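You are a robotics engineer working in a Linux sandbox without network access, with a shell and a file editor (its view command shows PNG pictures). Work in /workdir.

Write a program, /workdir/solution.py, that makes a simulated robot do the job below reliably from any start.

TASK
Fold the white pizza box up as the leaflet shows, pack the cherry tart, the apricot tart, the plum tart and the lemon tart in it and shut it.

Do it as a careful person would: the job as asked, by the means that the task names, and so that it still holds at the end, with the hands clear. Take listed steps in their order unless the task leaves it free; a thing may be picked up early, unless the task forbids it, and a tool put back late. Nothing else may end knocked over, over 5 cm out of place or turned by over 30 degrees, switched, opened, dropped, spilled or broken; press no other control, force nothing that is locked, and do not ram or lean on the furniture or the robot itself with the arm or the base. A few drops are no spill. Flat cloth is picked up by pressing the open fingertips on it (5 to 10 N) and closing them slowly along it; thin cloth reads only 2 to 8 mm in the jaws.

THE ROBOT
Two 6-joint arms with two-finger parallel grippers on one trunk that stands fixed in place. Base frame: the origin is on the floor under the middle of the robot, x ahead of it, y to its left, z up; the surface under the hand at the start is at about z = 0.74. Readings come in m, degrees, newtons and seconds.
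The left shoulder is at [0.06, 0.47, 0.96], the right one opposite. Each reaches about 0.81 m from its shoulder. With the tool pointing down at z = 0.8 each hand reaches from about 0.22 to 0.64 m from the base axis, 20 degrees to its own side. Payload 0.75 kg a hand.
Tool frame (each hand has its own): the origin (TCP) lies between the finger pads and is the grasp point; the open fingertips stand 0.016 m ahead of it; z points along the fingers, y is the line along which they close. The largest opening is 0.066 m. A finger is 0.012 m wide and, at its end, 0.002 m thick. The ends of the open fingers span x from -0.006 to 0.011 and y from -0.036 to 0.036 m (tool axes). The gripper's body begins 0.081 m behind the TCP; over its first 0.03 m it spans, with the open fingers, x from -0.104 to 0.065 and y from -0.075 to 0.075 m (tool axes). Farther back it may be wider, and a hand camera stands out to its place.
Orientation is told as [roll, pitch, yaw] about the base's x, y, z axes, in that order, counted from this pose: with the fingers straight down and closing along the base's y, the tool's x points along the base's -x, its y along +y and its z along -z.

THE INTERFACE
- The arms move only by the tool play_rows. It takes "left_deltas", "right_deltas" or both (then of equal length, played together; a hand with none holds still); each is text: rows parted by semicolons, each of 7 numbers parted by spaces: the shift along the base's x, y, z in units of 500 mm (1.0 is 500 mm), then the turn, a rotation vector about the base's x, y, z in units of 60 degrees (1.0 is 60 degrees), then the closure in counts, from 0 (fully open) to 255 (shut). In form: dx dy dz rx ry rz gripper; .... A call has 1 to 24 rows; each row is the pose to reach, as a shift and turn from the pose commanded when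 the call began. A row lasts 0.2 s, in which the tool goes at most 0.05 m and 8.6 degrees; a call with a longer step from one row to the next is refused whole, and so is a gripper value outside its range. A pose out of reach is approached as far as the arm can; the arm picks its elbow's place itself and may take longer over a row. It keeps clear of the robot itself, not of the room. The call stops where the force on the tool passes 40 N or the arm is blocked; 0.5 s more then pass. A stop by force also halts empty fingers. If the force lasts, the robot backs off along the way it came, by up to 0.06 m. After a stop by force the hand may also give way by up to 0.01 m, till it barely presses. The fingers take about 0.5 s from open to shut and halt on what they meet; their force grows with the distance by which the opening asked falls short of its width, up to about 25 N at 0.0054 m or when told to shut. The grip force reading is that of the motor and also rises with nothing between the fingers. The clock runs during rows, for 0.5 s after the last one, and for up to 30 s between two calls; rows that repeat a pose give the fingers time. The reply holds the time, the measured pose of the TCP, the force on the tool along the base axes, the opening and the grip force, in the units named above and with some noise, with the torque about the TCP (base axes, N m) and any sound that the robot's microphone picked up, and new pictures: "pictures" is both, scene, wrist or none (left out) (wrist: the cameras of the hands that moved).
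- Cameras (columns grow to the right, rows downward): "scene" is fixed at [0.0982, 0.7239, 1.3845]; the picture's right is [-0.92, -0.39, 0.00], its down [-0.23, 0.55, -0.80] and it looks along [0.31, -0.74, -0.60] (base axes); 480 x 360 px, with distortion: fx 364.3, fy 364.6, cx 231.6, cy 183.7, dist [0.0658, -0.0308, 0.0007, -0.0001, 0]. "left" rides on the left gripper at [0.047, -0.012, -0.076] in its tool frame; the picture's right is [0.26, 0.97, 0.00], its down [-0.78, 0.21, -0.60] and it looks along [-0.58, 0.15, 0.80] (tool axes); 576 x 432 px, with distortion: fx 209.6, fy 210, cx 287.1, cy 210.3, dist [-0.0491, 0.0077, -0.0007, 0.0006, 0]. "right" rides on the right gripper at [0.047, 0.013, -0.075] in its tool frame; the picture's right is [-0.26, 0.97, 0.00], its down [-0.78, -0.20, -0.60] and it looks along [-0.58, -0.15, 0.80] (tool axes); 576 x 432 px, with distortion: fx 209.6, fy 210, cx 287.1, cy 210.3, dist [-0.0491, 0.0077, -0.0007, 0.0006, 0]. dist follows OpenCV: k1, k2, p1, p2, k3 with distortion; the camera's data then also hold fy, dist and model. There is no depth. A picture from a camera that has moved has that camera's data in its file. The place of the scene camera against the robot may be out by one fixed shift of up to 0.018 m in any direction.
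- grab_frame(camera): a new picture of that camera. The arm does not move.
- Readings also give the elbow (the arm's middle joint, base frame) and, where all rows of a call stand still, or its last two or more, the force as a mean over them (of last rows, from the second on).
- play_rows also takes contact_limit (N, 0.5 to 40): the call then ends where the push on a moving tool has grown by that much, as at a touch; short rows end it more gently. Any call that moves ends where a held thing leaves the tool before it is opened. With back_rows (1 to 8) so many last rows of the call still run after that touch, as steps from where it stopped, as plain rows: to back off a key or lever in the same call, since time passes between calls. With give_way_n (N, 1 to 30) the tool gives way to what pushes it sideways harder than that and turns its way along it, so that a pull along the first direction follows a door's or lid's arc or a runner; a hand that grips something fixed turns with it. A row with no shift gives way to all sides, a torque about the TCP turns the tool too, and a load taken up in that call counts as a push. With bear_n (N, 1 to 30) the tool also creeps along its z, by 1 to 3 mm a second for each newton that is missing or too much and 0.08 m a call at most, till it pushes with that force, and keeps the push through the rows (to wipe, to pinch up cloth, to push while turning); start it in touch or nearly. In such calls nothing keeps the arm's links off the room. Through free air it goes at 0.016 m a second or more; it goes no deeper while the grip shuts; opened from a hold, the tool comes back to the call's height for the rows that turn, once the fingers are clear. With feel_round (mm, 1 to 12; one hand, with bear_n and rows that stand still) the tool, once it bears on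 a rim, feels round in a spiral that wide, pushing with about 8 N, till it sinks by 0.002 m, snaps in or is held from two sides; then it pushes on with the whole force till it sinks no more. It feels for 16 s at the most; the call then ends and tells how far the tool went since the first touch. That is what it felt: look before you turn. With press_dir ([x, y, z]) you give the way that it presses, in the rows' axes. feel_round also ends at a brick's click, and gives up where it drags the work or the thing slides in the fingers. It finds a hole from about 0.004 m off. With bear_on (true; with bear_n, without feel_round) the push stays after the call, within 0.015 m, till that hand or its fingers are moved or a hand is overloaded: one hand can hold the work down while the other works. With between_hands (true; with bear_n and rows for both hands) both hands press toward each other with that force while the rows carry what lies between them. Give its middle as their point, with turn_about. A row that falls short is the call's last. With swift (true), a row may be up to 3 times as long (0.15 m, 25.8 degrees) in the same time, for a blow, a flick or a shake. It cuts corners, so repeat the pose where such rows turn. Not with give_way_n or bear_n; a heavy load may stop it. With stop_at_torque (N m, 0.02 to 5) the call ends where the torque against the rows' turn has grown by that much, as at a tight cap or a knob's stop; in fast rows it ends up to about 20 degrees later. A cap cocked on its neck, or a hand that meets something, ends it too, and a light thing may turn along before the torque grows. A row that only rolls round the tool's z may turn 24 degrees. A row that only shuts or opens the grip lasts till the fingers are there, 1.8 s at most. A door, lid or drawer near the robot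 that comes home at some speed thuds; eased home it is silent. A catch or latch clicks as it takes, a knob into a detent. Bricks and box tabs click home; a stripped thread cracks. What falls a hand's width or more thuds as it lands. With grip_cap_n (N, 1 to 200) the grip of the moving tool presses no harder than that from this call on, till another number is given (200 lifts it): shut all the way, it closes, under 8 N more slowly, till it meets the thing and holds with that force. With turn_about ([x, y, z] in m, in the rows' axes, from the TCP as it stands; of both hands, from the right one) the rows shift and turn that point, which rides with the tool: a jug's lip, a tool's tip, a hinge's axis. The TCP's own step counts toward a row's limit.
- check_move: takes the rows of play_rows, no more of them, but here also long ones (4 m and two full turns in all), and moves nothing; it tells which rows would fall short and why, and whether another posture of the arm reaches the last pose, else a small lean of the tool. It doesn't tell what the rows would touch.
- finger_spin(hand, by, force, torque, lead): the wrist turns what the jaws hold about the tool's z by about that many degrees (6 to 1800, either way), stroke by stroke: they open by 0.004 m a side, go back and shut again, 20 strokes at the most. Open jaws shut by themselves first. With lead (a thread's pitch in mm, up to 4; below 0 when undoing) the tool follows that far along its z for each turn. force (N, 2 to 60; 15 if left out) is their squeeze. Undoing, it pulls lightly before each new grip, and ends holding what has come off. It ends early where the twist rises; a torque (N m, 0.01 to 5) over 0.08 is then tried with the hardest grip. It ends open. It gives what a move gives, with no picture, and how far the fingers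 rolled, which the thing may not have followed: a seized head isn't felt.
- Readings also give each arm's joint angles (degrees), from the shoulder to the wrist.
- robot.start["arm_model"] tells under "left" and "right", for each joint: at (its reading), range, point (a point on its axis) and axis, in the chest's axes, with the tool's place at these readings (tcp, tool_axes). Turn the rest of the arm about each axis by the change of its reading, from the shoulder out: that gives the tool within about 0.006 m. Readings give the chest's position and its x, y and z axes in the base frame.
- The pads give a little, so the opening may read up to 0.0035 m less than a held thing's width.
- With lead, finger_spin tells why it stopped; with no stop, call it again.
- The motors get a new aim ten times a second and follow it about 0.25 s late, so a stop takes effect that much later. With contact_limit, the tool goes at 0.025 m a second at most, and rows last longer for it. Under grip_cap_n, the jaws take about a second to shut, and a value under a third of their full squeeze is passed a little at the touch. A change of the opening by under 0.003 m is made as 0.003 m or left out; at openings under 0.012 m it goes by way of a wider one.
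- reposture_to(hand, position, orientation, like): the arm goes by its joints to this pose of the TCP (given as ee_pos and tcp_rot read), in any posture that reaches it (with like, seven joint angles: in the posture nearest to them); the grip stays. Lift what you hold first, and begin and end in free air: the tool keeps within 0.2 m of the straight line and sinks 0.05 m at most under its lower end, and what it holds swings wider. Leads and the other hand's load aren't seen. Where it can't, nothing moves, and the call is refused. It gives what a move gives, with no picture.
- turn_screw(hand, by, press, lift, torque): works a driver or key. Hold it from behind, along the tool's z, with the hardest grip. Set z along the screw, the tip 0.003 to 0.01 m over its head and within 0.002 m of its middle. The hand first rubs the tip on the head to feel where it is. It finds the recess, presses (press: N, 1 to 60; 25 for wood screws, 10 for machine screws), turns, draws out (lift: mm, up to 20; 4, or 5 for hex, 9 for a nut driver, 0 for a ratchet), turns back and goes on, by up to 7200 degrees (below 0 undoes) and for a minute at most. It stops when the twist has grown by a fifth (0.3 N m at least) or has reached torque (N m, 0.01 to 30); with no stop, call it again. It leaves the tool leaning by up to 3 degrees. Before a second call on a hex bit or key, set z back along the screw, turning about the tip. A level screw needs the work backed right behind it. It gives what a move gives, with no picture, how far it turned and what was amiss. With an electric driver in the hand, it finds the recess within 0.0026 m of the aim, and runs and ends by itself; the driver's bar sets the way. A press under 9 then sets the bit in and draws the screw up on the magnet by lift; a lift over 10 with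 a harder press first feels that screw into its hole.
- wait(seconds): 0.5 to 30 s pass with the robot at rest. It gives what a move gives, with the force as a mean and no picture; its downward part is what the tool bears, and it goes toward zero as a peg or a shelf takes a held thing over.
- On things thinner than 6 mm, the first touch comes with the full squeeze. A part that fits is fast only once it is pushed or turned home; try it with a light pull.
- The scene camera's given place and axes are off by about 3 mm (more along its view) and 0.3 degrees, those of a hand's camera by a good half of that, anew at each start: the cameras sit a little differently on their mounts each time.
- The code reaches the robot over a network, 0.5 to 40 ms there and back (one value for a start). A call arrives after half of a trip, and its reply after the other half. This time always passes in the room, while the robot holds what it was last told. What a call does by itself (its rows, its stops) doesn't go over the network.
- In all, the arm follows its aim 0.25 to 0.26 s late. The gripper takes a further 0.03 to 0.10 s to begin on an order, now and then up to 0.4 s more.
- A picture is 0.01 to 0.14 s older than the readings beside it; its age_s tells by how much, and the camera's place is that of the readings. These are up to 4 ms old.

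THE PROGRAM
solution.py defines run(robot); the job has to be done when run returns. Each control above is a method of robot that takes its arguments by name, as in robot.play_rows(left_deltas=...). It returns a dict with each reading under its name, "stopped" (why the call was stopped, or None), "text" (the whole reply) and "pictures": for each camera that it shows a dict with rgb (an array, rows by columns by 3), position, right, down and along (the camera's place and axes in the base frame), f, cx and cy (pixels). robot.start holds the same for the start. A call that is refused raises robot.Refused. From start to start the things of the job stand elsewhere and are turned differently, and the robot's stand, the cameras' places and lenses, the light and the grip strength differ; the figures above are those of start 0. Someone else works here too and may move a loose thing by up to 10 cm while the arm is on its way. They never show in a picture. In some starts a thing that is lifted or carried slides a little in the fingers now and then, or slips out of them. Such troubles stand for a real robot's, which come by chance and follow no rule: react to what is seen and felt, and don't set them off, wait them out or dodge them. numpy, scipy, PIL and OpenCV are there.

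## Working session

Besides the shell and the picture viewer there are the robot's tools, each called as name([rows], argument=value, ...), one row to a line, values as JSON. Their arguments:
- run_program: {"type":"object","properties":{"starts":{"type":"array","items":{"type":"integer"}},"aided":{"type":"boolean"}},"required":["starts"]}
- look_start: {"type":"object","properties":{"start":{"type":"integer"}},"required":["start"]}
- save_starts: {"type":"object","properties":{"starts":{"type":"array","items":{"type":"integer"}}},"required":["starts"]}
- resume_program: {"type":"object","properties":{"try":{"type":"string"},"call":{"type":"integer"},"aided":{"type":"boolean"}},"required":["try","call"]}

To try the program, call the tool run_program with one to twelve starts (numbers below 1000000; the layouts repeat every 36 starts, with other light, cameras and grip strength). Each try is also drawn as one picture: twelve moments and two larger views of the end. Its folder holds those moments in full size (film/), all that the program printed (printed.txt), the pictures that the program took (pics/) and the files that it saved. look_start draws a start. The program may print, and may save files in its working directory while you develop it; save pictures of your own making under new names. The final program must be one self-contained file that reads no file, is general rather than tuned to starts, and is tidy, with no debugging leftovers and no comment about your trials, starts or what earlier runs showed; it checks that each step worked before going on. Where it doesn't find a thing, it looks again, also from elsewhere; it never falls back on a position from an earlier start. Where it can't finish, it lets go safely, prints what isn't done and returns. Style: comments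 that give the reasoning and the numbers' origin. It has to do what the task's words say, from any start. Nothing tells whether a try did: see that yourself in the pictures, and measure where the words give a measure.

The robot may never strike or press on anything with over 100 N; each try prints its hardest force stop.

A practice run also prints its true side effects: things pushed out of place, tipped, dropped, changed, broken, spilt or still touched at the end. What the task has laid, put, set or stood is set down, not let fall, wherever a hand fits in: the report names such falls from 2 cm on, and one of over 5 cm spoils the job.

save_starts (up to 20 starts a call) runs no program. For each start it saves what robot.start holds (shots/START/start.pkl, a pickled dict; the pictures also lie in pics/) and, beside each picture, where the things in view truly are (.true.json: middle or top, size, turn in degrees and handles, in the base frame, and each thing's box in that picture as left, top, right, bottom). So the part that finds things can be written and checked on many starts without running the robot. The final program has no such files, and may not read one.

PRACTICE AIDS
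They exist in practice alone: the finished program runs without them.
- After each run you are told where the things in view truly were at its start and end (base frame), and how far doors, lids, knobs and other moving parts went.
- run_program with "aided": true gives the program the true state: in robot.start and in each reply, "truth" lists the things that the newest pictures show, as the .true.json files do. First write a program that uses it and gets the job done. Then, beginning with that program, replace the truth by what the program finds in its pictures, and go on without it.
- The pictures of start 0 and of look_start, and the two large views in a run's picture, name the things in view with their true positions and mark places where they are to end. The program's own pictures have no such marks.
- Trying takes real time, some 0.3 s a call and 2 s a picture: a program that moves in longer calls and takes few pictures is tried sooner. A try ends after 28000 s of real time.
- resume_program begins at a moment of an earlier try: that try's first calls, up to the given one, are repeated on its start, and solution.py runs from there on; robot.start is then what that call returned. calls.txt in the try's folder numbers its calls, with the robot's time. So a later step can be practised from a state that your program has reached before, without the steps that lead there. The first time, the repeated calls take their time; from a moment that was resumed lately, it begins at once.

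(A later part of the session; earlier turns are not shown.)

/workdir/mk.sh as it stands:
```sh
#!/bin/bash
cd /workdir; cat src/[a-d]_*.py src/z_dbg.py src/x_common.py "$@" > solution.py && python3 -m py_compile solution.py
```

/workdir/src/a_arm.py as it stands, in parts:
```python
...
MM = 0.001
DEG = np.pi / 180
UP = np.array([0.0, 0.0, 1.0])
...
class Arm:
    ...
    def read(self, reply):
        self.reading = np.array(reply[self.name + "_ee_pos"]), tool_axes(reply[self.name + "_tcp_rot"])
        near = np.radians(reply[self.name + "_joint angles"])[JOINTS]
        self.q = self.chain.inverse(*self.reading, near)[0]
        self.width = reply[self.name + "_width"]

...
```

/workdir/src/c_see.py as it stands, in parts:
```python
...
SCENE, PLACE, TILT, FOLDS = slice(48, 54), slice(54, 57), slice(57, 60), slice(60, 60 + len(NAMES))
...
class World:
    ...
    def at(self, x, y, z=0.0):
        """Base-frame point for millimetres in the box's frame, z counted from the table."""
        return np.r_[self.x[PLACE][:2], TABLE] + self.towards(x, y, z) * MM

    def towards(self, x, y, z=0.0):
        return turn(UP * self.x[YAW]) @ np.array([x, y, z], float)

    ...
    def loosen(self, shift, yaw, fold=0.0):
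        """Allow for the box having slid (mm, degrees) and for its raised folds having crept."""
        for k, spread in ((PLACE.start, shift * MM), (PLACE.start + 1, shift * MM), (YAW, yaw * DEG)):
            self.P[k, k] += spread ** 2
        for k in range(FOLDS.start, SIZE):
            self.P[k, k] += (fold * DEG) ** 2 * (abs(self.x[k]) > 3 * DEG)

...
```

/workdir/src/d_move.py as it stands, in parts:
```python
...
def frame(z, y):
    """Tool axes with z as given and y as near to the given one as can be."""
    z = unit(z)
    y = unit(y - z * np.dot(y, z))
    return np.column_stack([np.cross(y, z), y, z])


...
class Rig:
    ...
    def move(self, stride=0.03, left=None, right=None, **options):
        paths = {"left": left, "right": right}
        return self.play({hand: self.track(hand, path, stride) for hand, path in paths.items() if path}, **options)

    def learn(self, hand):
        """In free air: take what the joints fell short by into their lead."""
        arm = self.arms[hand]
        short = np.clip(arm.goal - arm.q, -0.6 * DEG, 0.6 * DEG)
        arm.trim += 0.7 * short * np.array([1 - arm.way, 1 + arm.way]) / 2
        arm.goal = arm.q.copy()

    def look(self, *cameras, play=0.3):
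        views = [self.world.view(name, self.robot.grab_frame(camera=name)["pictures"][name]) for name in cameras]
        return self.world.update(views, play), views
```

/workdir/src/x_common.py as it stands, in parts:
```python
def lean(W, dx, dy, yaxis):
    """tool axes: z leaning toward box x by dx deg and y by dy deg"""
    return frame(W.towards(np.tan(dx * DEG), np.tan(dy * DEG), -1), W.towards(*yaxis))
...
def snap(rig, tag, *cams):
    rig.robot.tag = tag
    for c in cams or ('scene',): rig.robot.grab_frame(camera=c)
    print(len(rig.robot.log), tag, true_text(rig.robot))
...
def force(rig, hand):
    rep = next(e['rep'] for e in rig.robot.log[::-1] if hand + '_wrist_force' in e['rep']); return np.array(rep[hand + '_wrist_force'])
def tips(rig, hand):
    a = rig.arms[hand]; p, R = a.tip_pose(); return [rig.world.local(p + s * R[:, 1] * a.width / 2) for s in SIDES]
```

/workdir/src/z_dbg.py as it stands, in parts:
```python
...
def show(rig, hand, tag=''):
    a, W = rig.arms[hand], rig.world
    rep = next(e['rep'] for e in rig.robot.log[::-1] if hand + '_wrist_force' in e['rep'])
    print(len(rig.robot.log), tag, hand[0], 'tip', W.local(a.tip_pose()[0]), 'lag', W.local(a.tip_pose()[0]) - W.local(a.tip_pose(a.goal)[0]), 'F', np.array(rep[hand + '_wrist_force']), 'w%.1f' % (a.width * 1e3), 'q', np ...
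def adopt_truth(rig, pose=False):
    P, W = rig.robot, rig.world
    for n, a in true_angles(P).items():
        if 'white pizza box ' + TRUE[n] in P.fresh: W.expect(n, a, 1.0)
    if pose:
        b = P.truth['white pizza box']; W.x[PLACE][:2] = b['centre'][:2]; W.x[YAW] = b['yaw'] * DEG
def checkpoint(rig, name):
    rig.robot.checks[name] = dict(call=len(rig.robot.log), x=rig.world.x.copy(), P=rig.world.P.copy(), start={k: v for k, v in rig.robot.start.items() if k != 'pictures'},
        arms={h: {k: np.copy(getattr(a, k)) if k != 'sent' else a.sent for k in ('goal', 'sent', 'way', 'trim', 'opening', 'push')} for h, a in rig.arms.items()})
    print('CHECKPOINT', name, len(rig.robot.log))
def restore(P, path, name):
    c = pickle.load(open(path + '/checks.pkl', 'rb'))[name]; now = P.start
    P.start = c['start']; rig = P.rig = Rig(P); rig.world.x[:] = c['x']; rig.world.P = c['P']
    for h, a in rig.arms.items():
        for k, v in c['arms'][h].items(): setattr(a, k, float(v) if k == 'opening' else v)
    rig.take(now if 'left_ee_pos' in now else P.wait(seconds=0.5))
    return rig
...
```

resume_program(try="022_start8", call=8, aided=true)

```text
start 8: the program ran to its end; ended at 32 s after 18 calls; force stops 0; side effects: tart box is still touched; picture: runs/026_start8/film.png
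truly, at the start (base frame, m): white pizza box middle [0.41, -0.125, 0.741], turned -2.0 degrees; cherry tart middle [0.361, 0.388, 0.751], turned -47.0 degrees; white pizza box inside top [0.41, -0.123, 0.743], turned -2.0 degrees; apricot tart middle [0.45, -0.415, 0.751], turned 57.0 degrees; plum tart middle [0.538, 0.393, 0.751], turned 169.0 degrees; lemon tart middle [0.56, -0.455, 0.751], turned -56.0 degrees; white pizza box inner wall middle [0.403, -0.3, 0.741], turned to 0.0 degrees (shut 90.0, open 0.0); white pizza box wall top middle [0.404, -0.273, 0.741], turned to -0.0 degrees (shut 90.0, open 0.0); white pizza box front wall middle [0.405, -0.246, 0.741], turned to -0.0 degrees (shut 90.0, open 0.0); white pizza box right front ear middle [0.52, -0.252, 0.741], turned to -0.0 degrees (shut 90.0, open 0.0); white pizza box left front ear middle [0.289, -0.243, 0.741], turned to -0.0 degrees (shut 90.0, open 0.0); white pizza box left back ear middle [0.299, -0.001, 0.741], turned to 0.0 degrees (shut 90.0, open 0.0); white pizza box left lid wing middle [0.313, 0.118, 0.741], turned to 0.0 degrees (shut 90.0, open 0.0); white pizza box back wall middle [0.414, -0.004, 0.741], turned to -0.0 degrees (shut 90.0, open 0.0); white pizza box lid middle [0.418, 0.111, 0.741], turned to 0.0 degrees (shut 90.0, open 0.0); white pizza box right side middle [0.525, -0.129, 0.741], turned to 0.0 degrees (shut 90.0, open 0.0)
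truly, at the end (base frame, m): white pizza box middle [0.418, -0.127, 0.741], turned -2.0 degrees; cherry tart middle [0.361, 0.388, 0.751], turned -47.0 degrees; white pizza box inside top [0.418, -0.125, 0.743], turned -2.0 degrees; apricot tart middle [0.45, -0.415, 0.751], turned 57.0 degrees; plum tart middle [0.538, 0.393, 0.751], turned 169.0 degrees; lemon tart middle [0.56, -0.455, 0.751], turned -56.0 degrees; white pizza box right side middle [0.533, -0.13, 0.742], turned to 0.1 degrees (shut 90.0, open 0.0); white pizza box right front ear middle [0.53, -0.252, 0.742], turned to 0.0 degrees (shut 90.0, open 0.0); white pizza box front wall middle [0.414, -0.247, 0.742], turned to 0.1 degrees (shut 90.0, open 0.0); white pizza box wall top middle [0.414, -0.275, 0.742], turned to -0.0 degrees (shut 90.0, open 0.0); white pizza box inner wall middle [0.413, -0.302, 0.742], turned to -0.0 degrees (shut 90.0, open 0.0); white pizza box lid flap middle [0.427, 0.22, 0.742], turned to -0.0 degrees (shut 90.0, open 0.0); white pizza box right back ear middle [0.536, -0.01, 0.742], turned to 0.0 degrees (shut 90.0, open 0.0); white pizza box back wall middle [0.421, -0.006, 0.741], turned to 0.0 degrees (shut 90.0, open 0.0); white pizza box lid middle [0.424, 0.109, 0.742], turned to -0.0 degrees (shut 90.0, open 0.0); white pizza box left side middle [0.302, -0.124, 0.742], turned to 0.0 degrees (shut 90.0, open 0.0)
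truly, parts that move: white pizza box inner wall turns from 90 (shut) to 0 (open) degrees: 0 at the start, 0 to 0 on the way, -0 at the end; white pizza box wall top turns from 90 (shut) to 0 (open) degrees: -0 at the start, -0 to -0 on the way, -0 at the end; white pizza box front wall turns from 90 (shut) to 0 (open) degrees: -0 at the start, -0 to 0.1 on the way, 0.1 at the end; white pizza box right front ear turns from 90 (shut) to 0 (open) degrees: -0 at the start, -0 to -0 on the way, 0 at the end; white pizza box left front ear turns from 90 (shut) to 0 (open) degrees: -0 at the start, -0 to -0 on the way, -0 at the end; white pizza box left back ear turns from 90 (shut) to 0 (open) degrees: 0 at the start, 0 to 0 on the way, 0 at the end; white pizza box left lid wing turns from 90 (shut) to 0 (open) degrees: 0 at the start, 0 to 0 on the way, -0 at the end; white pizza box back wall turns from 90 (shut) to 0 (open) degrees: -0 at the start, -0 to -0 on the way, 0 at the end
```

```bash
cd /workdir; d=$(ls -d runs/*|tail -1); cat $d/out.txt
```

```text
0.7954778431894675
3  r tip [107.1 -61.   10. ] lag [-1.9 -1.  -3.8] F [ 6.7  4.4 -2.6] w66.0 q [ 34.  54.  62.  -4.  66. -56.]
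--- 8 0.7312862098415248 [ 409.3 -117.3  741.4]
5 touch r tip [109.6 -60.1   4.9] lag [ 0.6 -0.1  3.2] F [4.4 1.1 2.5] w65.4 q [ 34.  54.  62.  -4.  65. -56.]
[array([142.3, -60.4,   3.7]), array([ 76.9, -59.9,   6.1])]
CHECKPOINT touch 5
6 down r tip [108.8 -59.9   4.3] lag [-0.2  0.1 -0.5] F [17.2 12.  16.7] w65.7 q [ 34.  54.  63.  -4.  64. -56.]
[array([141.6, -59.9,   3.2]), array([ 75.9, -59.9,   5.4])]
7 pinch r tip [108.  -60.    4.5] lag [-0.9 -0.  -0.4] F [ 7.   4.9 17.9] w60.5 q [ 34.  54.  63.  -3.  64. -56.]
[array([138.3, -60. ,   3.3]), array([ 77.8, -60. ,   5.6])] 7.9
8 pinch box(410.0 -125.0 741.0 y-2.0 t0.0) 
9 1 r tip [107.9 -59.9   6.4] lag [ 1.7  0.1 -0.3] F [ 5.6  2.5 14.6] w60.5 q [ 34.  51.  68.  -5.  59. -55.]
[array([138.2, -59.9,   7. ]), array([ 77.7, -59.9,   5.7])] 6.8
10 t1 box(410.0 -125.0 741.0 y-2.0 t0.0) side+=4.5
11 4 r tip [107.9 -59.8   7.9] lag [ 1.7  0.2 -0.3] F [-1.2 -2.5 13.6] w60.1 q [ 35.  49.  71.  -8.  55. -53.]
[array([137.8, -59.9,  10.1]), array([ 77.9, -59.8,   5.8])] 6.4
12 t4 box(410.0 -125.0 741.0 y-2.0 t0.0) side+=8.0
13 8 r tip [106.  -60.4  10.4] lag [ 0.2 -0.4  0.1] F [-1.4 -2.3 11.4] w59.2 q [ 36.  47.  76. -11.  50. -49.]
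[array([135.3, -60.6,  14.5]), array([ 76.7, -60.3,   6.3])] 8.5
14 t8 box(409.0 -125.0 741.0 y-2.0 t0.0) side+=12.2
15 15 r tip [ 97.  -59.8  10.7] lag [-7.6  0.2 -3.1] F [-8.3 -2.  17.8] w36.0 q [ 39.  44.  84. -18.  42. -42.]
[array([114.5, -59.8,  15. ]), array([ 79.6, -59.9,   6.3])] 2.3
16 t15 box(411.0 -125.0 741.0 y-2.0 t0.0) 
17 25 r tip [ 86.1 -60.    6.3] lag [-6.2  0.  -7.4] F [-4.  -0.4 10.8] w0.0 q [ 42.  41.  94. -37.  31. -21.]
[array([ 86.1, -60. ,   6.3]), array([ 86.1, -60. ,   6.3])] 24.1
18 t25 box(418.0 -127.0 741.0 y-2.0 t0.0) 
```

```bash
cd /workdir; cat > src/e14.py <<'EOF'
def experiment(P):
    rig = restore(P, '/workdir/runs/026_start8', 'touch'); W = rig.world; a = rig.arms['right']
    s, y = 1, -60
    def pose(tilt, x, z, w, ask, N=0):   # x, z: inner fingertip
        R = lean(W, s * tilt, 0, (-1, 0, 0)); out = -s * R[:, 1]
        return W.at(s * x, y, z) + out * w * MM / 2, R, ask * MM, -UP * N
    cap, N = 17, 22
    z = tips(rig, 'right')[1][2]
    rig.move(stride=.004, right=[pose(-2.2, 76, z, 66, 66, N)]); show(rig, 'right', 'down'); print(tips(rig, 'right'))
    rig.move(grip_cap_n=7, right=[pose(-2.2, 76, z, 66, 0, N)] * 8)
    rig.move(grip_cap_n=cap, right=[pose(-2.2, 76, z, 66, 0, N)] * 4); show(rig, 'right', 'pinch'); print(tips(rig, 'right'), P.log[-1]['rep']['right_finger_force']); snap(rig, 'pinch', 'right')
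    x = tips(rig, 'right')[1][0]
    for tilt in (4, 9, 14, 19, 25, 32, 40):
        rig.move(stride=.003, right=[pose(tilt, x, z, a.width / MM, 0, N)]); print(tilt, tips(rig, 'right'), a.width, P.log[-1]['rep']['right_finger_force'], force(rig, 'right')); snap(rig, f't{tilt}', 'right')
        if a.width < .03: break
    checkpoint(rig, 'up')
EOF
./mk.sh src/e14.py
```

```text
(no output)
```

resume_program(try="026_start8", call=13, aided=true)

```text
start 8: the program ran to its end; ended at 31 s after 12 calls; force stops 0; side effects: tart box is still touched; picture: runs/027_start8/film.png
truly, at the start (base frame, m): white pizza box middle [0.41, -0.125, 0.741], turned -2.0 degrees; cherry tart middle [0.361, 0.388, 0.751], turned -47.0 degrees; white pizza box inside top [0.41, -0.123, 0.743], turned -2.0 degrees; apricot tart middle [0.45, -0.415, 0.751], turned 57.0 degrees; plum tart middle [0.538, 0.393, 0.751], turned 169.0 degrees; lemon tart middle [0.56, -0.455, 0.751], turned -56.0 degrees; white pizza box inner wall middle [0.403, -0.3, 0.741], turned to 0.0 degrees (shut 90.0, open 0.0); white pizza box wall top middle [0.404, -0.273, 0.741], turned to -0.0 degrees (shut 90.0, open 0.0); white pizza box front wall middle [0.405, -0.246, 0.741], turned to -0.0 degrees (shut 90.0, open 0.0); white pizza box right front ear middle [0.52, -0.252, 0.741], turned to -0.0 degrees (shut 90.0, open 0.0); white pizza box left front ear middle [0.289, -0.243, 0.741], turned to -0.0 degrees (shut 90.0, open 0.0); white pizza box left back ear middle [0.299, -0.001, 0.741], turned to 0.0 degrees (shut 90.0, open 0.0); white pizza box left lid wing middle [0.313, 0.118, 0.741], turned to 0.0 degrees (shut 90.0, open 0.0); white pizza box back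 wall middle [0.414, -0.004, 0.741], turned to -0.0 degrees (shut 90.0, open 0.0); white pizza box lid middle [0.418, 0.111, 0.741], turned to 0.0 degrees (shut 90.0, open 0.0); white pizza box right side middle [0.525, -0.129, 0.741], turned to 0.0 degrees (shut 90.0, open 0.0)
truly, at the end (base frame, m): white pizza box middle [0.416, -0.125, 0.741], turned -2.0 degrees; cherry tart middle [0.361, 0.388, 0.751], turned -47.0 degrees; white pizza box inside top [0.416, -0.124, 0.743], turned -2.0 degrees; apricot tart middle [0.45, -0.415, 0.751], turned 57.0 degrees; plum tart middle [0.538, 0.393, 0.751], turned 169.0 degrees; lemon tart middle [0.56, -0.455, 0.751], turned -56.0 degrees; white pizza box right side middle [0.531, -0.129, 0.743], turned to 3.3 degrees (shut 90.0, open 0.0); white pizza box right front ear middle [0.527, -0.251, 0.743], turned to 0.0 degrees (shut 90.0, open 0.0); white pizza box front wall middle [0.412, -0.246, 0.742], turned to 0.0 degrees (shut 90.0, open 0.0); white pizza box wall top middle [0.411, -0.273, 0.742], turned to -0.0 degrees (shut 90.0, open 0.0); white pizza box inner wall middle [0.41, -0.3, 0.742], turned to -0.0 degrees (shut 90.0, open 0.0); white pizza box lid flap middle [0.427, 0.222, 0.742], turned to 0.0 degrees (shut 90.0, open 0.0); white pizza box right back ear middle [0.535, -0.009, 0.743], turned to 0.0 degrees (shut 90.0, open 0.0); white pizza box lid middle [0.423, 0.111, 0.742], turned to -0.0 degrees (shut 90.0, open 0.0); white pizza box back wall middle [0.42, -0.005, 0.742], turned to 0.0 degrees (shut 90.0, open 0.0); white pizza box left side middle [0.3, -0.122, 0.742], turned to 0.0 degrees (shut 90.0, open 0.0)
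truly, parts that move: white pizza box inner wall turns from 90 (shut) to 0 (open) degrees: 0 at the start, 0 to 0 on the way, -0 at the end; white pizza box wall top turns from 90 (shut) to 0 (open) degrees: -0 at the start, -0 to -0 on the way, -0 at the end; white pizza box front wall turns from 90 (shut) to 0 (open) degrees: -0 at the start, -0 to -0 on the way, 0 at the end; white pizza box right front ear turns from 90 (shut) to 0 (open) degrees: -0 at the start, -0 to -0 on the way, 0 at the end; white pizza box left front ear turns from 90 (shut) to 0 (open) degrees: -0 at the start, -0 to -0 on the way, -0 at the end; white pizza box left back ear turns from 90 (shut) to 0 (open) degrees: 0 at the start, 0 to 0 on the way, 0 at the end; white pizza box left lid wing turns from 90 (shut) to 0 (open) degrees: 0 at the start, 0 to 0 on the way, -0 at the end; white pizza box back wall turns from 90 (shut) to 0 (open) degrees: -0 at the start, -0 to -0 on the way, 0 at the end
```

```bash
cd /workdir; d=$(ls -d runs/*|tail -1); cat $d/out.txt
```

```text
1 down r tip [109.2 -60.    4.4] lag [ 0.3 -0.  -0.3] F [ 1.3  0.  18.3] w66.0 q [ 34.  54.  63.  -4.  64. -56.]
[array([142.2, -60. ,   3.2]), array([ 76.3, -60.1,   5.6])]
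3 pinch r tip [108.9 -59.8   4.3] lag [-0.1  0.2 -0.5] F [17.  10.8 21.7] w59.8 q [ 34.  54.  63.  -3.  64. -56.]
[array([138.8, -59.7,   3.2]), array([ 79. , -59.8,   5.3])] 15.3
4 pinch box(410.0 -125.0 741.0 y-2.0 t0.0) 
4 [array([138.1, -59.7,   9.6]), array([ 78.8, -59.7,   5.7])] 0.0595 14.6 [ 7.6  4.2 18.8]
6 t4 box(410.0 -125.0 741.0 y-2.0 t0.0) side+=7.7
9 [array([137.1, -59.7,  15.2]), array([ 78.6, -59.7,   6.1])] 0.0592 15.7 [-2.3 -3.2 17.9]
8 t9 box(410.0 -125.0 741.0 y-2.0 t0.0) side+=14.0
14 [array([115. , -59.7,  13. ]), array([ 83.8, -59.8,   6. ])] 0.0319 1.8 [-11.1  -4.6  20.6]
10 t14 box(412.0 -125.0 741.0 y-2.0 t0.0) side+=3.3
19 [array([ 87.4, -59.3,   6.1]), array([ 87.4, -59.3,   6.1])] 0.0 24.5 [-6.6 -2.9 16.4]
12 t19 box(416.0 -125.0 741.0 y-2.0 t0.0) side+=3.3
CHECKPOINT up 12
```

```bash
cd /workdir
cat > src/e16.py <<'EOF'
def experiment(P):
    rig = restore(P, '/workdir/runs/027_start8', 'up'); W = rig.world; a = rig.arms['right']
    s, y = 1, -60
    def pose(tilt, x, z, w, ask, N=0):   # x, z: inner fingertip
        R = frame(W.towards(s * np.sin(tilt * DEG), 0, -np.cos(tilt * DEG)), W.towards(-1, 0, 0)); out = -s * R[:, 1]
        return W.at(s * x, y, z) + out * w * MM / 2, R, ask * MM, -UP * N
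    def relook(z):
        rig.move(stride=.01, right=[pose(-2, 76, z + 20, 66, 66), pose(-2, 76, z, 66, 66)]); rig.learn('right'); W.loosen(6, 2); snap(rig, 'look', 'right'); adopt_truth(rig); print('q', rig.look('right')[0], W.x[PLACE] * 1e3)
    rig.move(stride=.01, right=[pose(19, 87, 6, 0, 0), pose(19, 87, 40, 0, 0)], grip_cap_n=200)
    relook(20)
    cap, N = 17, 22
    rig.move(stride=.004, right=[pose(-2.2, 76, 3, 66, 66)]); z = tips(rig, 'right')[1][2]
    rig.move(stride=.004, right=[pose(-2.2, 76, z, 66, 66, N)]); print(tips(rig, 'right'))
    rig.move(grip_cap_n=7, right=[pose(-2.2, 76, z, 66, 0, N)] * 8)
    rig.move(grip_cap_n=cap, right=[pose(-2.2, 76, z, 66, 0, N)] * 2); print(tips(rig, 'right'), P.log[-1]['rep']['right_finger_force']); snap(rig, 'pinch', 'right')
    x = tips(rig, 'right')[1][0]
    for tilt in (10, 20, 30, 40, 50):
        rig.move(stride=.005, right=[pose(tilt, x, z, a.width / MM, 0, N)]); print(tilt, tips(rig, 'right'), a.width, P.log[-1]['rep']['right_finger_force'], force(rig, 'right')); snap(rig, f't{tilt}', 'right')
        if a.width < .03: return
    w = a.width / MM
    rig.move(stride=.005, right=[pose(25, x, z, w, 0, N), pose(25, x, z, w, 0, 0)]); snap(rig, 'back', 'right')
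    rig.move(grip_cap_n=200, right=[pose(25, x, z + 5, w, 66), pose(25, x, 45, 66, 66)]); snap(rig, 'released', 'right')
    checkpoint(rig, 'half')
    relook(40)
    rig.move(stride=.005, right=[pose(0, 82, 3, 66, 66)]); z = tips(rig, 'right')[1][2]; N = 10
    rig.move(stride=.004, right=[pose(0, 82, z, 66, 66, N)]); print(tips(rig, 'right'))
    for w in (54, 45, 36, 27, 18, 9, 0):
        rig.move(stride=.002, right=[pose((54 - w) / 5, 88, z, w + 3, w, N)]); print(w, tips(rig, 'right'), a.width, P.log[-1]['rep']['right_finger_force'], force(rig, 'right')); snap(rig, f'w{w}', 'right')
    checkpoint(rig, 'deep')
    for tilt in (25, 40, 50, 55, 60, 64):
        rig.move(stride=.005, right=[pose(tilt, 88, z, 3, 0, N)]); show(rig, 'right', tilt); snap(rig, f't{tilt}', 'right')
    rig.move(stride=.008, right=[pose(0, 88, z, 3, 0, N), pose(0, 88, z, 3, 30), pose(0, 76, 60, 30, 30)]); snap(rig, 'released', 'right')
    checkpoint(rig, 'done')
EOF
./mk.sh src/e16.py
```

```text
(no output)
```

resume_program(try="027_start8", call=25, aided=true)

```text
start 8: the program ran to its end; ended at 53 s after 15 calls; force stops 0; side effects: tart box is still touched; picture: runs/028_start8/film.png
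truly, at the start (base frame, m): white pizza box middle [0.41, -0.125, 0.741], turned -2.0 degrees; cherry tart middle [0.361, 0.388, 0.751], turned -47.0 degrees; white pizza box inside top [0.41, -0.123, 0.743], turned -2.0 degrees; apricot tart middle [0.45, -0.415, 0.751], turned 57.0 degrees; plum tart middle [0.538, 0.393, 0.751], turned 169.0 degrees; lemon tart middle [0.56, -0.455, 0.751], turned -56.0 degrees; white pizza box inner wall middle [0.403, -0.3, 0.741], turned to 0.0 degrees (shut 90.0, open 0.0); white pizza box wall top middle [0.404, -0.273, 0.741], turned to -0.0 degrees (shut 90.0, open 0.0); white pizza box front wall middle [0.405, -0.246, 0.741], turned to -0.0 degrees (shut 90.0, open 0.0); white pizza box right front ear middle [0.52, -0.252, 0.741], turned to -0.0 degrees (shut 90.0, open 0.0); white pizza box left front ear middle [0.289, -0.243, 0.741], turned to -0.0 degrees (shut 90.0, open 0.0); white pizza box left back ear middle [0.299, -0.001, 0.741], turned to 0.0 degrees (shut 90.0, open 0.0); white pizza box left lid wing middle [0.313, 0.118, 0.741], turned to 0.0 degrees (shut 90.0, open 0.0); white pizza box back wall middle [0.414, -0.004, 0.741], turned to -0.0 degrees (shut 90.0, open 0.0); white pizza box lid middle [0.418, 0.111, 0.741], turned to 0.0 degrees (shut 90.0, open 0.0); white pizza box right side middle [0.525, -0.129, 0.741], turned to 0.0 degrees (shut 90.0, open 0.0)
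truly, at the end (base frame, m): white pizza box middle [0.417, -0.126, 0.741], turned -2.0 degrees; cherry tart middle [0.361, 0.388, 0.751], turned -47.0 degrees; white pizza box inside top [0.417, -0.125, 0.743], turned -2.0 degrees; apricot tart middle [0.45, -0.415, 0.751], turned 57.0 degrees; plum tart middle [0.538, 0.393, 0.751], turned 169.0 degrees; lemon tart middle [0.56, -0.455, 0.751], turned -56.0 degrees; white pizza box right side middle [0.532, -0.13, 0.744], turned to 6.4 degrees (shut 90.0, open 0.0); white pizza box right front ear middle [0.528, -0.252, 0.744], turned to 0.0 degrees (shut 90.0, open 0.0); white pizza box front wall middle [0.413, -0.247, 0.742], turned to 0.1 degrees (shut 90.0, open 0.0); white pizza box wall top middle [0.412, -0.274, 0.742], turned to -0.0 degrees (shut 90.0, open 0.0); white pizza box inner wall middle [0.411, -0.301, 0.742], turned to -0.0 degrees (shut 90.0, open 0.0); white pizza box lid flap middle [0.428, 0.221, 0.742], turned to 0.0 degrees (shut 90.0, open 0.0); white pizza box right back ear middle [0.536, -0.01, 0.744], turned to 0.0 degrees (shut 90.0, open 0.0); white pizza box lid middle [0.424, 0.11, 0.742], turned to -0.0 degrees (shut 90.0, open 0.0); white pizza box back wall middle [0.421, -0.006, 0.742], turned to 0.0 degrees (shut 90.0, open 0.0); white pizza box left side middle [0.301, -0.123, 0.742], turned to 0.0 degrees (shut 90.0, open 0.0)
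truly, parts that move: white pizza box inner wall turns from 90 (shut) to 0 (open) degrees: 0 at the start, 0 to 0 on the way, -0 at the end; white pizza box wall top turns from 90 (shut) to 0 (open) degrees: -0 at the start, -0 to -0 on the way, -0 at the end; white pizza box front wall turns from 90 (shut) to 0 (open) degrees: -0 at the start, -0 to 0.2 on the way, 0.1 at the end; white pizza box right front ear turns from 90 (shut) to 0 (open) degrees: -0 at the start, -0 to -0 on the way, 0 at the end; white pizza box left front ear turns from 90 (shut) to 0 (open) degrees: -0 at the start, -0 to -0 on the way, -0 at the end; white pizza box left back ear turns from 90 (shut) to 0 (open) degrees: 0 at the start, 0 to 0 on the way, 0 at the end; white pizza box left lid wing turns from 90 (shut) to 0 (open) degrees: 0 at the start, 0 to 0 on the way, -0 at the end; white pizza box back wall turns from 90 (shut) to 0 (open) degrees: -0 at the start, -0 to -0 on the way, 0 at the end
```

```bash
cd /workdir; d=$(ls -d runs/*|tail -1); cat $d/out.txt
```

```text
3 look box(416.0 -125.0 741.0 y-2.0 t0.0) side+=3.3
q 0.6394899089778617 [ 414.4 -117.2  741.4]
[array([141.9, -59.5,   3.6]), array([ 76. , -59.7,   5.9])]
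[array([140.4, -59.7,   3.7]), array([ 79.1, -59.9,   6. ])] 14.8
9 pinch box(418.0 -125.0 741.0 y-2.0 t0.0) side+=3.4
10 [array([138. , -59.6,  16.2]), array([ 80.8, -59.7,   6.3])] 0.058 15.4 [ 1.4  0.  18.9]
11 t10 box(417.0 -125.0 741.0 y-2.0 t0.0) side+=18.2
20 [array([116.9, -60. ,  16.5]), array([ 87.9, -59.8,   6.5])] 0.0307 0.9 [-1.2  1.6 18.2]
13 t20 box(415.0 -125.0 742.0 y-2.0 t0.0) side+=6.4
30 [array([ 88.6, -61.5,   6.3]), array([ 88.6, -61.5,   6.3])] 0.0 0.0 [ 4.4  4.3 12.2]
15 t30 box(417.0 -126.0 741.0 y-2.0 t0.0) side+=6.4
```

```bash
cd /workdir; python3 - <<'EOF'
s=open('/workdir/src/e16.py').read()
s=s.replace("def pose(tilt, x, z, w, ask, N=0):","def pose(tilt, x, z, w, ask, N=0, Pl=0):").replace("R, ask * MM, -UP * N","R, ask * MM, W.towards(-s * Pl, 0, -N)")
s=s.replace("cap, N = 17, 22","cap, N = 14, 24").replace("for tilt in (10, 20, 30, 40, 50):","for tilt in (5, 10, 13, 16, 20, 25, 30, 35, 40, 45, 50):").replace("right=[pose(tilt, x, z, a.width / MM, 0, N)]","right=[pose(tilt, x, z, a.width / MM, 0, N, 6)]")
open('/workdir/src/e16.py','w').write(s)
EOF
./mk.sh src/e16.py
```

```text
(no output)
```

resume_program(try="027_start8", call=25, aided=true)

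```text
start 8: the program ran to its end; ended at 57 s after 21 calls; force stops 0; side effects: tart box right side is still touched; picture: runs/029_start8/film.png
truly, at the start (base frame, m): white pizza box middle [0.41, -0.125, 0.741], turned -2.0 degrees; cherry tart middle [0.361, 0.388, 0.751], turned -47.0 degrees; white pizza box inside top [0.41, -0.123, 0.743], turned -2.0 degrees; apricot tart middle [0.45, -0.415, 0.751], turned 57.0 degrees; plum tart middle [0.538, 0.393, 0.751], turned 169.0 degrees; lemon tart middle [0.56, -0.455, 0.751], turned -56.0 degrees; white pizza box inner wall middle [0.403, -0.3, 0.741], turned to 0.0 degrees (shut 90.0, open 0.0); white pizza box wall top middle [0.404, -0.273, 0.741], turned to -0.0 degrees (shut 90.0, open 0.0); white pizza box front wall middle [0.405, -0.246, 0.741], turned to -0.0 degrees (shut 90.0, open 0.0); white pizza box right front ear middle [0.52, -0.252, 0.741], turned to -0.0 degrees (shut 90.0, open 0.0); white pizza box left front ear middle [0.289, -0.243, 0.741], turned to -0.0 degrees (shut 90.0, open 0.0); white pizza box left back ear middle [0.299, -0.001, 0.741], turned to 0.0 degrees (shut 90.0, open 0.0); white pizza box left lid wing middle [0.313, 0.118, 0.741], turned to 0.0 degrees (shut 90.0, open 0.0); white pizza box back wall middle [0.414, -0.004, 0.741], turned to -0.0 degrees (shut 90.0, open 0.0); white pizza box lid middle [0.418, 0.111, 0.741], turned to 0.0 degrees (shut 90.0, open 0.0); white pizza box right side middle [0.525, -0.129, 0.741], turned to 0.0 degrees (shut 90.0, open 0.0)
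truly, at the end (base frame, m): white pizza box middle [0.409, -0.124, 0.742], turned -3.0 degrees; cherry tart middle [0.361, 0.388, 0.751], turned -47.0 degrees; white pizza box inside top [0.409, -0.122, 0.743], turned -3.0 degrees; plum tart middle [0.538, 0.393, 0.751], turned 169.0 degrees; lemon tart middle [0.56, -0.455, 0.751], turned -56.0 degrees; white pizza box right side middle [0.525, -0.131, 0.745], turned to 8.0 degrees (shut 90.0, open 0.0); white pizza box right front ear middle [0.517, -0.253, 0.745], turned to 0.0 degrees (shut 90.0, open 0.0); white pizza box front wall middle [0.402, -0.244, 0.742], turned to 1.0 degrees (shut 90.0, open 0.0); white pizza box wall top middle [0.401, -0.272, 0.743], turned to -0.0 degrees (shut 90.0, open 0.0); white pizza box inner wall middle [0.399, -0.299, 0.743], turned to -0.0 degrees (shut 90.0, open 0.0); white pizza box lid flap middle [0.43, 0.223, 0.742], turned to 0.0 degrees (shut 90.0, open 0.0); white pizza box right back ear middle [0.531, -0.011, 0.745], turned to 0.0 degrees (shut 90.0, open 0.0); white pizza box lid middle [0.423, 0.112, 0.742], turned to -0.0 degrees (shut 90.0, open 0.0); white pizza box back wall middle [0.416, -0.003, 0.742], turned to 0.0 degrees (shut 90.0, open 0.0); white pizza box left lid wing middle [0.318, 0.121, 0.742], turned to 0.0 degrees (shut 90.0, open 0.0); white pizza box left side middle [0.294, -0.117, 0.742], turned to 0.1 degrees (shut 90.0, open 0.0)
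truly, parts that move: white pizza box inner wall turns from 90 (shut) to 0 (open) degrees: 0 at the start, 0 to 0 on the way, -0 at the end; white pizza box wall top turns from 90 (shut) to 0 (open) degrees: -0 at the start, -0 to -0 on the way, -0 at the end; white pizza box front wall turns from 90 (shut) to 0 (open) degrees: -0 at the start, -0 to 1 on the way, 1 at the end; white pizza box right front ear turns from 90 (shut) to 0 (open) degrees: -0 at the start, -0 to -0 on the way, 0 at the end; white pizza box left front ear turns from 90 (shut) to 0 (open) degrees: -0 at the start, -0 to -0 on the way, -0 at the end; white pizza box left back ear turns from 90 (shut) to 0 (open) degrees: 0 at the start, 0 to 0 on the way, 0 at the end; white pizza box left lid wing turns from 90 (shut) to 0 (open) degrees: 0 at the start, 0 to 0 on the way, 0 at the end; white pizza box back wall turns from 90 (shut) to 0 (open) degrees: -0 at the start, -0 to 0.1 on the way, 0 at the end
```

```bash
cd /workdir; d=$(ls -d runs/*|tail -1); cat $d/out.txt
```

```text
3 look box(416.0 -125.0 741.0 y-2.0 t0.0) side+=3.3
q 0.6379820102531641 [ 414.3 -117.5  741.4]
[array([141.7, -59.7,   3.2]), array([ 75.8, -59.4,   5.6])]
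[array([137.8, -59.5,   3.4]), array([ 77.3, -59.2,   5.7])] 13.8
9 pinch box(415.0 -126.0 741.0 y-2.0 t0.0) side+=3.3
5 [array([136.7, -59.5,  10.7]), array([ 76.8, -59.2,   5.9])] 0.0601 12.7 [-2.5 -6.5 21.2]
11 t5 box(415.0 -126.0 741.0 y-2.0 t0.0) side+=12.1
10 [array([135.2, -59.7,  15.8]), array([ 76.5, -59.2,   6.1])] 0.0595 15.5 [ 0.5 -3.7 22.8]
13 t10 box(415.0 -126.0 741.0 y-2.0 t0.0) side+=18.4
13 [array([133.9, -59.7,  19.3]), array([ 76.1, -59.2,   6.3])] 0.0592 13.9 [14.4  6.4 23.1]
15 t13 box(414.0 -126.0 741.0 y-2.0 t0.0) side+=22.6
16 [array([132.8, -59.5,  22.2]), array([ 76.4, -59. ,   6.4])] 0.0586 11.9 [ 7.2 -0.1 22.8]
17 t16 box(414.0 -126.0 741.0 y-2.0 t0.0) side+=26.4
20 [array([127.1, -60.1,  23.8]), array([ 79.9, -60. ,   6.9])] 0.0502 12.1 [ 6.3  0.5 22.3]
19 t20 box(410.0 -125.0 741.0 y-3.0 t0.0) front=0.3 side+=25.5
25 [array([102.5, -60. ,  14. ]), array([ 85.8, -59.9,   6.6])] 0.0183 0.1 [ 0.8 -2.  20. ]
21 t25 box(409.0 -124.0 742.0 y-3.0 t0.0) front=1.0 side+=8.0
```

```bash
cd /workdir; python3 - <<'EOF'
s=open('/workdir/src/e16.py').read()
a=s.index("    rig.move(stride=.01, right=[pose(19, 87"); b=s.index("    w = a.width / MM")
s=s[:a]+'''    N = 22
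    rig.move(stride=.004, right=[pose(-2.6, 80, 14, 66, 66), pose(-2.6, 86.5, 14, 56, 56), pose(-2.6, 86.5, 14, 56, 56)])
    rig.move(stride=.004, right=[pose(-2.6, 86.5, 3, 56, 56)]); z = tips(rig, 'right')[1][2]
    rig.move(stride=.004, right=[pose(-2.6, 86.5, z, 56, 56, N)]); print(tips(rig, 'right'))
    rig.move(grip_cap_n=8, right=[pose(-2.6, 86.5, z, 56, 0, N)] * 6); print(tips(rig, 'right'), P.log[-1]['rep']['right_finger_force']); snap(rig, 'pinch', 'right')
    for tilt, cap in ((5, 8), (10, 13), (15, 18), (20, 22), (27, 200), (35, 200), (45, 200), (55, 200)):
        x = tips(rig, 'right')[1][0]
        rig.move(stride=.005, grip_cap_n=cap, right=[pose(tilt, x, z, a.width / MM, 0, N)]); print(tilt, tips(rig, 'right'), a.width, P.log[-1]['rep']['right_finger_force'], force(rig, 'right')); snap(rig, f't{tilt}', 'right')
        if a.width < .03: return
'''+s[b:]
s=s.replace("'/workdir/runs/027_start8', 'up'","'/workdir/runs/026_start8', 'touch'")
open('/workdir/src/e16.py','w').write(s)
EOF
./mk.sh src/e16.py
```

```text
(no output)
```

resume_program(try="026_start8", call=13, aided=true)

```text
start 8: the program ran to its end; ended at 28 s after 9 calls; force stops 0; side effects: tart box is still touched; picture: runs/030_start8/film.png
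truly, at the start (base frame, m): white pizza box middle [0.41, -0.125, 0.741], turned -2.0 degrees; cherry tart middle [0.361, 0.388, 0.751], turned -47.0 degrees; white pizza box inside top [0.41, -0.123, 0.743], turned -2.0 degrees; apricot tart middle [0.45, -0.415, 0.751], turned 57.0 degrees; plum tart middle [0.538, 0.393, 0.751], turned 169.0 degrees; lemon tart middle [0.56, -0.455, 0.751], turned -56.0 degrees; white pizza box inner wall middle [0.403, -0.3, 0.741], turned to 0.0 degrees (shut 90.0, open 0.0); white pizza box wall top middle [0.404, -0.273, 0.741], turned to -0.0 degrees (shut 90.0, open 0.0); white pizza box front wall middle [0.405, -0.246, 0.741], turned to -0.0 degrees (shut 90.0, open 0.0); white pizza box right front ear middle [0.52, -0.252, 0.741], turned to -0.0 degrees (shut 90.0, open 0.0); white pizza box left front ear middle [0.289, -0.243, 0.741], turned to -0.0 degrees (shut 90.0, open 0.0); white pizza box left back ear middle [0.299, -0.001, 0.741], turned to 0.0 degrees (shut 90.0, open 0.0); white pizza box left lid wing middle [0.313, 0.118, 0.741], turned to 0.0 degrees (shut 90.0, open 0.0); white pizza box back wall middle [0.414, -0.004, 0.741], turned to -0.0 degrees (shut 90.0, open 0.0); white pizza box lid middle [0.418, 0.111, 0.741], turned to 0.0 degrees (shut 90.0, open 0.0); white pizza box right side middle [0.525, -0.129, 0.741], turned to 0.0 degrees (shut 90.0, open 0.0)
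truly, at the end (base frame, m): white pizza box middle [0.414, -0.126, 0.742], turned -2.0 degrees; cherry tart middle [0.361, 0.388, 0.751], turned -47.0 degrees; white pizza box inside top [0.414, -0.124, 0.743], turned -2.0 degrees; apricot tart middle [0.45, -0.415, 0.751], turned 57.0 degrees; plum tart middle [0.538, 0.393, 0.751], turned 169.0 degrees; lemon tart middle [0.56, -0.455, 0.751], turned -56.0 degrees; white pizza box right side middle [0.529, -0.129, 0.742], turned to 0.1 degrees (shut 90.0, open 0.0); white pizza box right front ear middle [0.526, -0.252, 0.742], turned to 0.0 degrees (shut 90.0, open 0.0); white pizza box front wall middle [0.41, -0.247, 0.742], turned to 0.1 degrees (shut 90.0, open 0.0); white pizza box wall top middle [0.409, -0.274, 0.742], turned to -0.0 degrees (shut 90.0, open 0.0); white pizza box inner wall middle [0.409, -0.301, 0.742], turned to -0.0 degrees (shut 90.0, open 0.0); white pizza box lid flap middle [0.424, 0.221, 0.742], turned to -0.0 degrees (shut 90.0, open 0.0); white pizza box right back ear middle [0.533, -0.009, 0.742], turned to 0.0 degrees (shut 90.0, open 0.0); white pizza box lid middle [0.421, 0.11, 0.742], turned to -0.0 degrees (shut 90.0, open 0.0); white pizza box back wall middle [0.418, -0.005, 0.742], turned to 0.0 degrees (shut 90.0, open 0.0); white pizza box left lid wing middle [0.315, 0.117, 0.742], turned to -0.0 degrees (shut 90.0, open 0.0)
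truly, parts that move: white pizza box inner wall turns from 90 (shut) to 0 (open) degrees: 0 at the start, 0 to 0 on the way, -0 at the end; white pizza box wall top turns from 90 (shut) to 0 (open) degrees: -0 at the start, -0 to -0 on the way, -0 at the end; white pizza box front wall turns from 90 (shut) to 0 (open) degrees: -0 at the start, -0 to 0.1 on the way, 0.1 at the end; white pizza box right front ear turns from 90 (shut) to 0 (open) degrees: -0 at the start, -0 to -0 on the way, 0 at the end; white pizza box left front ear turns from 90 (shut) to 0 (open) degrees: -0 at the start, -0 to -0 on the way, -0 at the end; white pizza box left back ear turns from 90 (shut) to 0 (open) degrees: 0 at the start, 0 to 0 on the way, 0 at the end; white pizza box left lid wing turns from 90 (shut) to 0 (open) degrees: 0 at the start, 0 to 0 on the way, -0 at the end; white pizza box back wall turns from 90 (shut) to 0 (open) degrees: -0 at the start, -0 to -0 on the way, 0 at the end
```

```bash
cd /workdir; d=$(ls -d runs/*|tail -1); cat $d/out.txt
```

```text
[array([142.4, -60.1,   3.3]), array([ 86. , -60.3,   5.8])]
[array([141.2, -60.2,   3.2]), array([ 89.1, -60.3,   5.6])] 4.9
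5 pinch box(410.0 -126.0 741.0 y-2.0 t0.0) 
5 [array([126.7, -60.1,   8.1]), array([ 89.9, -60.2,   5.6])] 0.0369 4.1 [-3.8 -0.2 23.8]
7 t5 box(411.0 -126.0 741.0 y-2.0 t0.0) 
10 [array([107.8, -59. ,   8.4]), array([ 93.7, -59. ,   6.1])] 0.0143 2.6 [-4.8 -0.9 22.7]
9 t10 box(414.0 -126.0 742.0 y-2.0 t0.0) 
```

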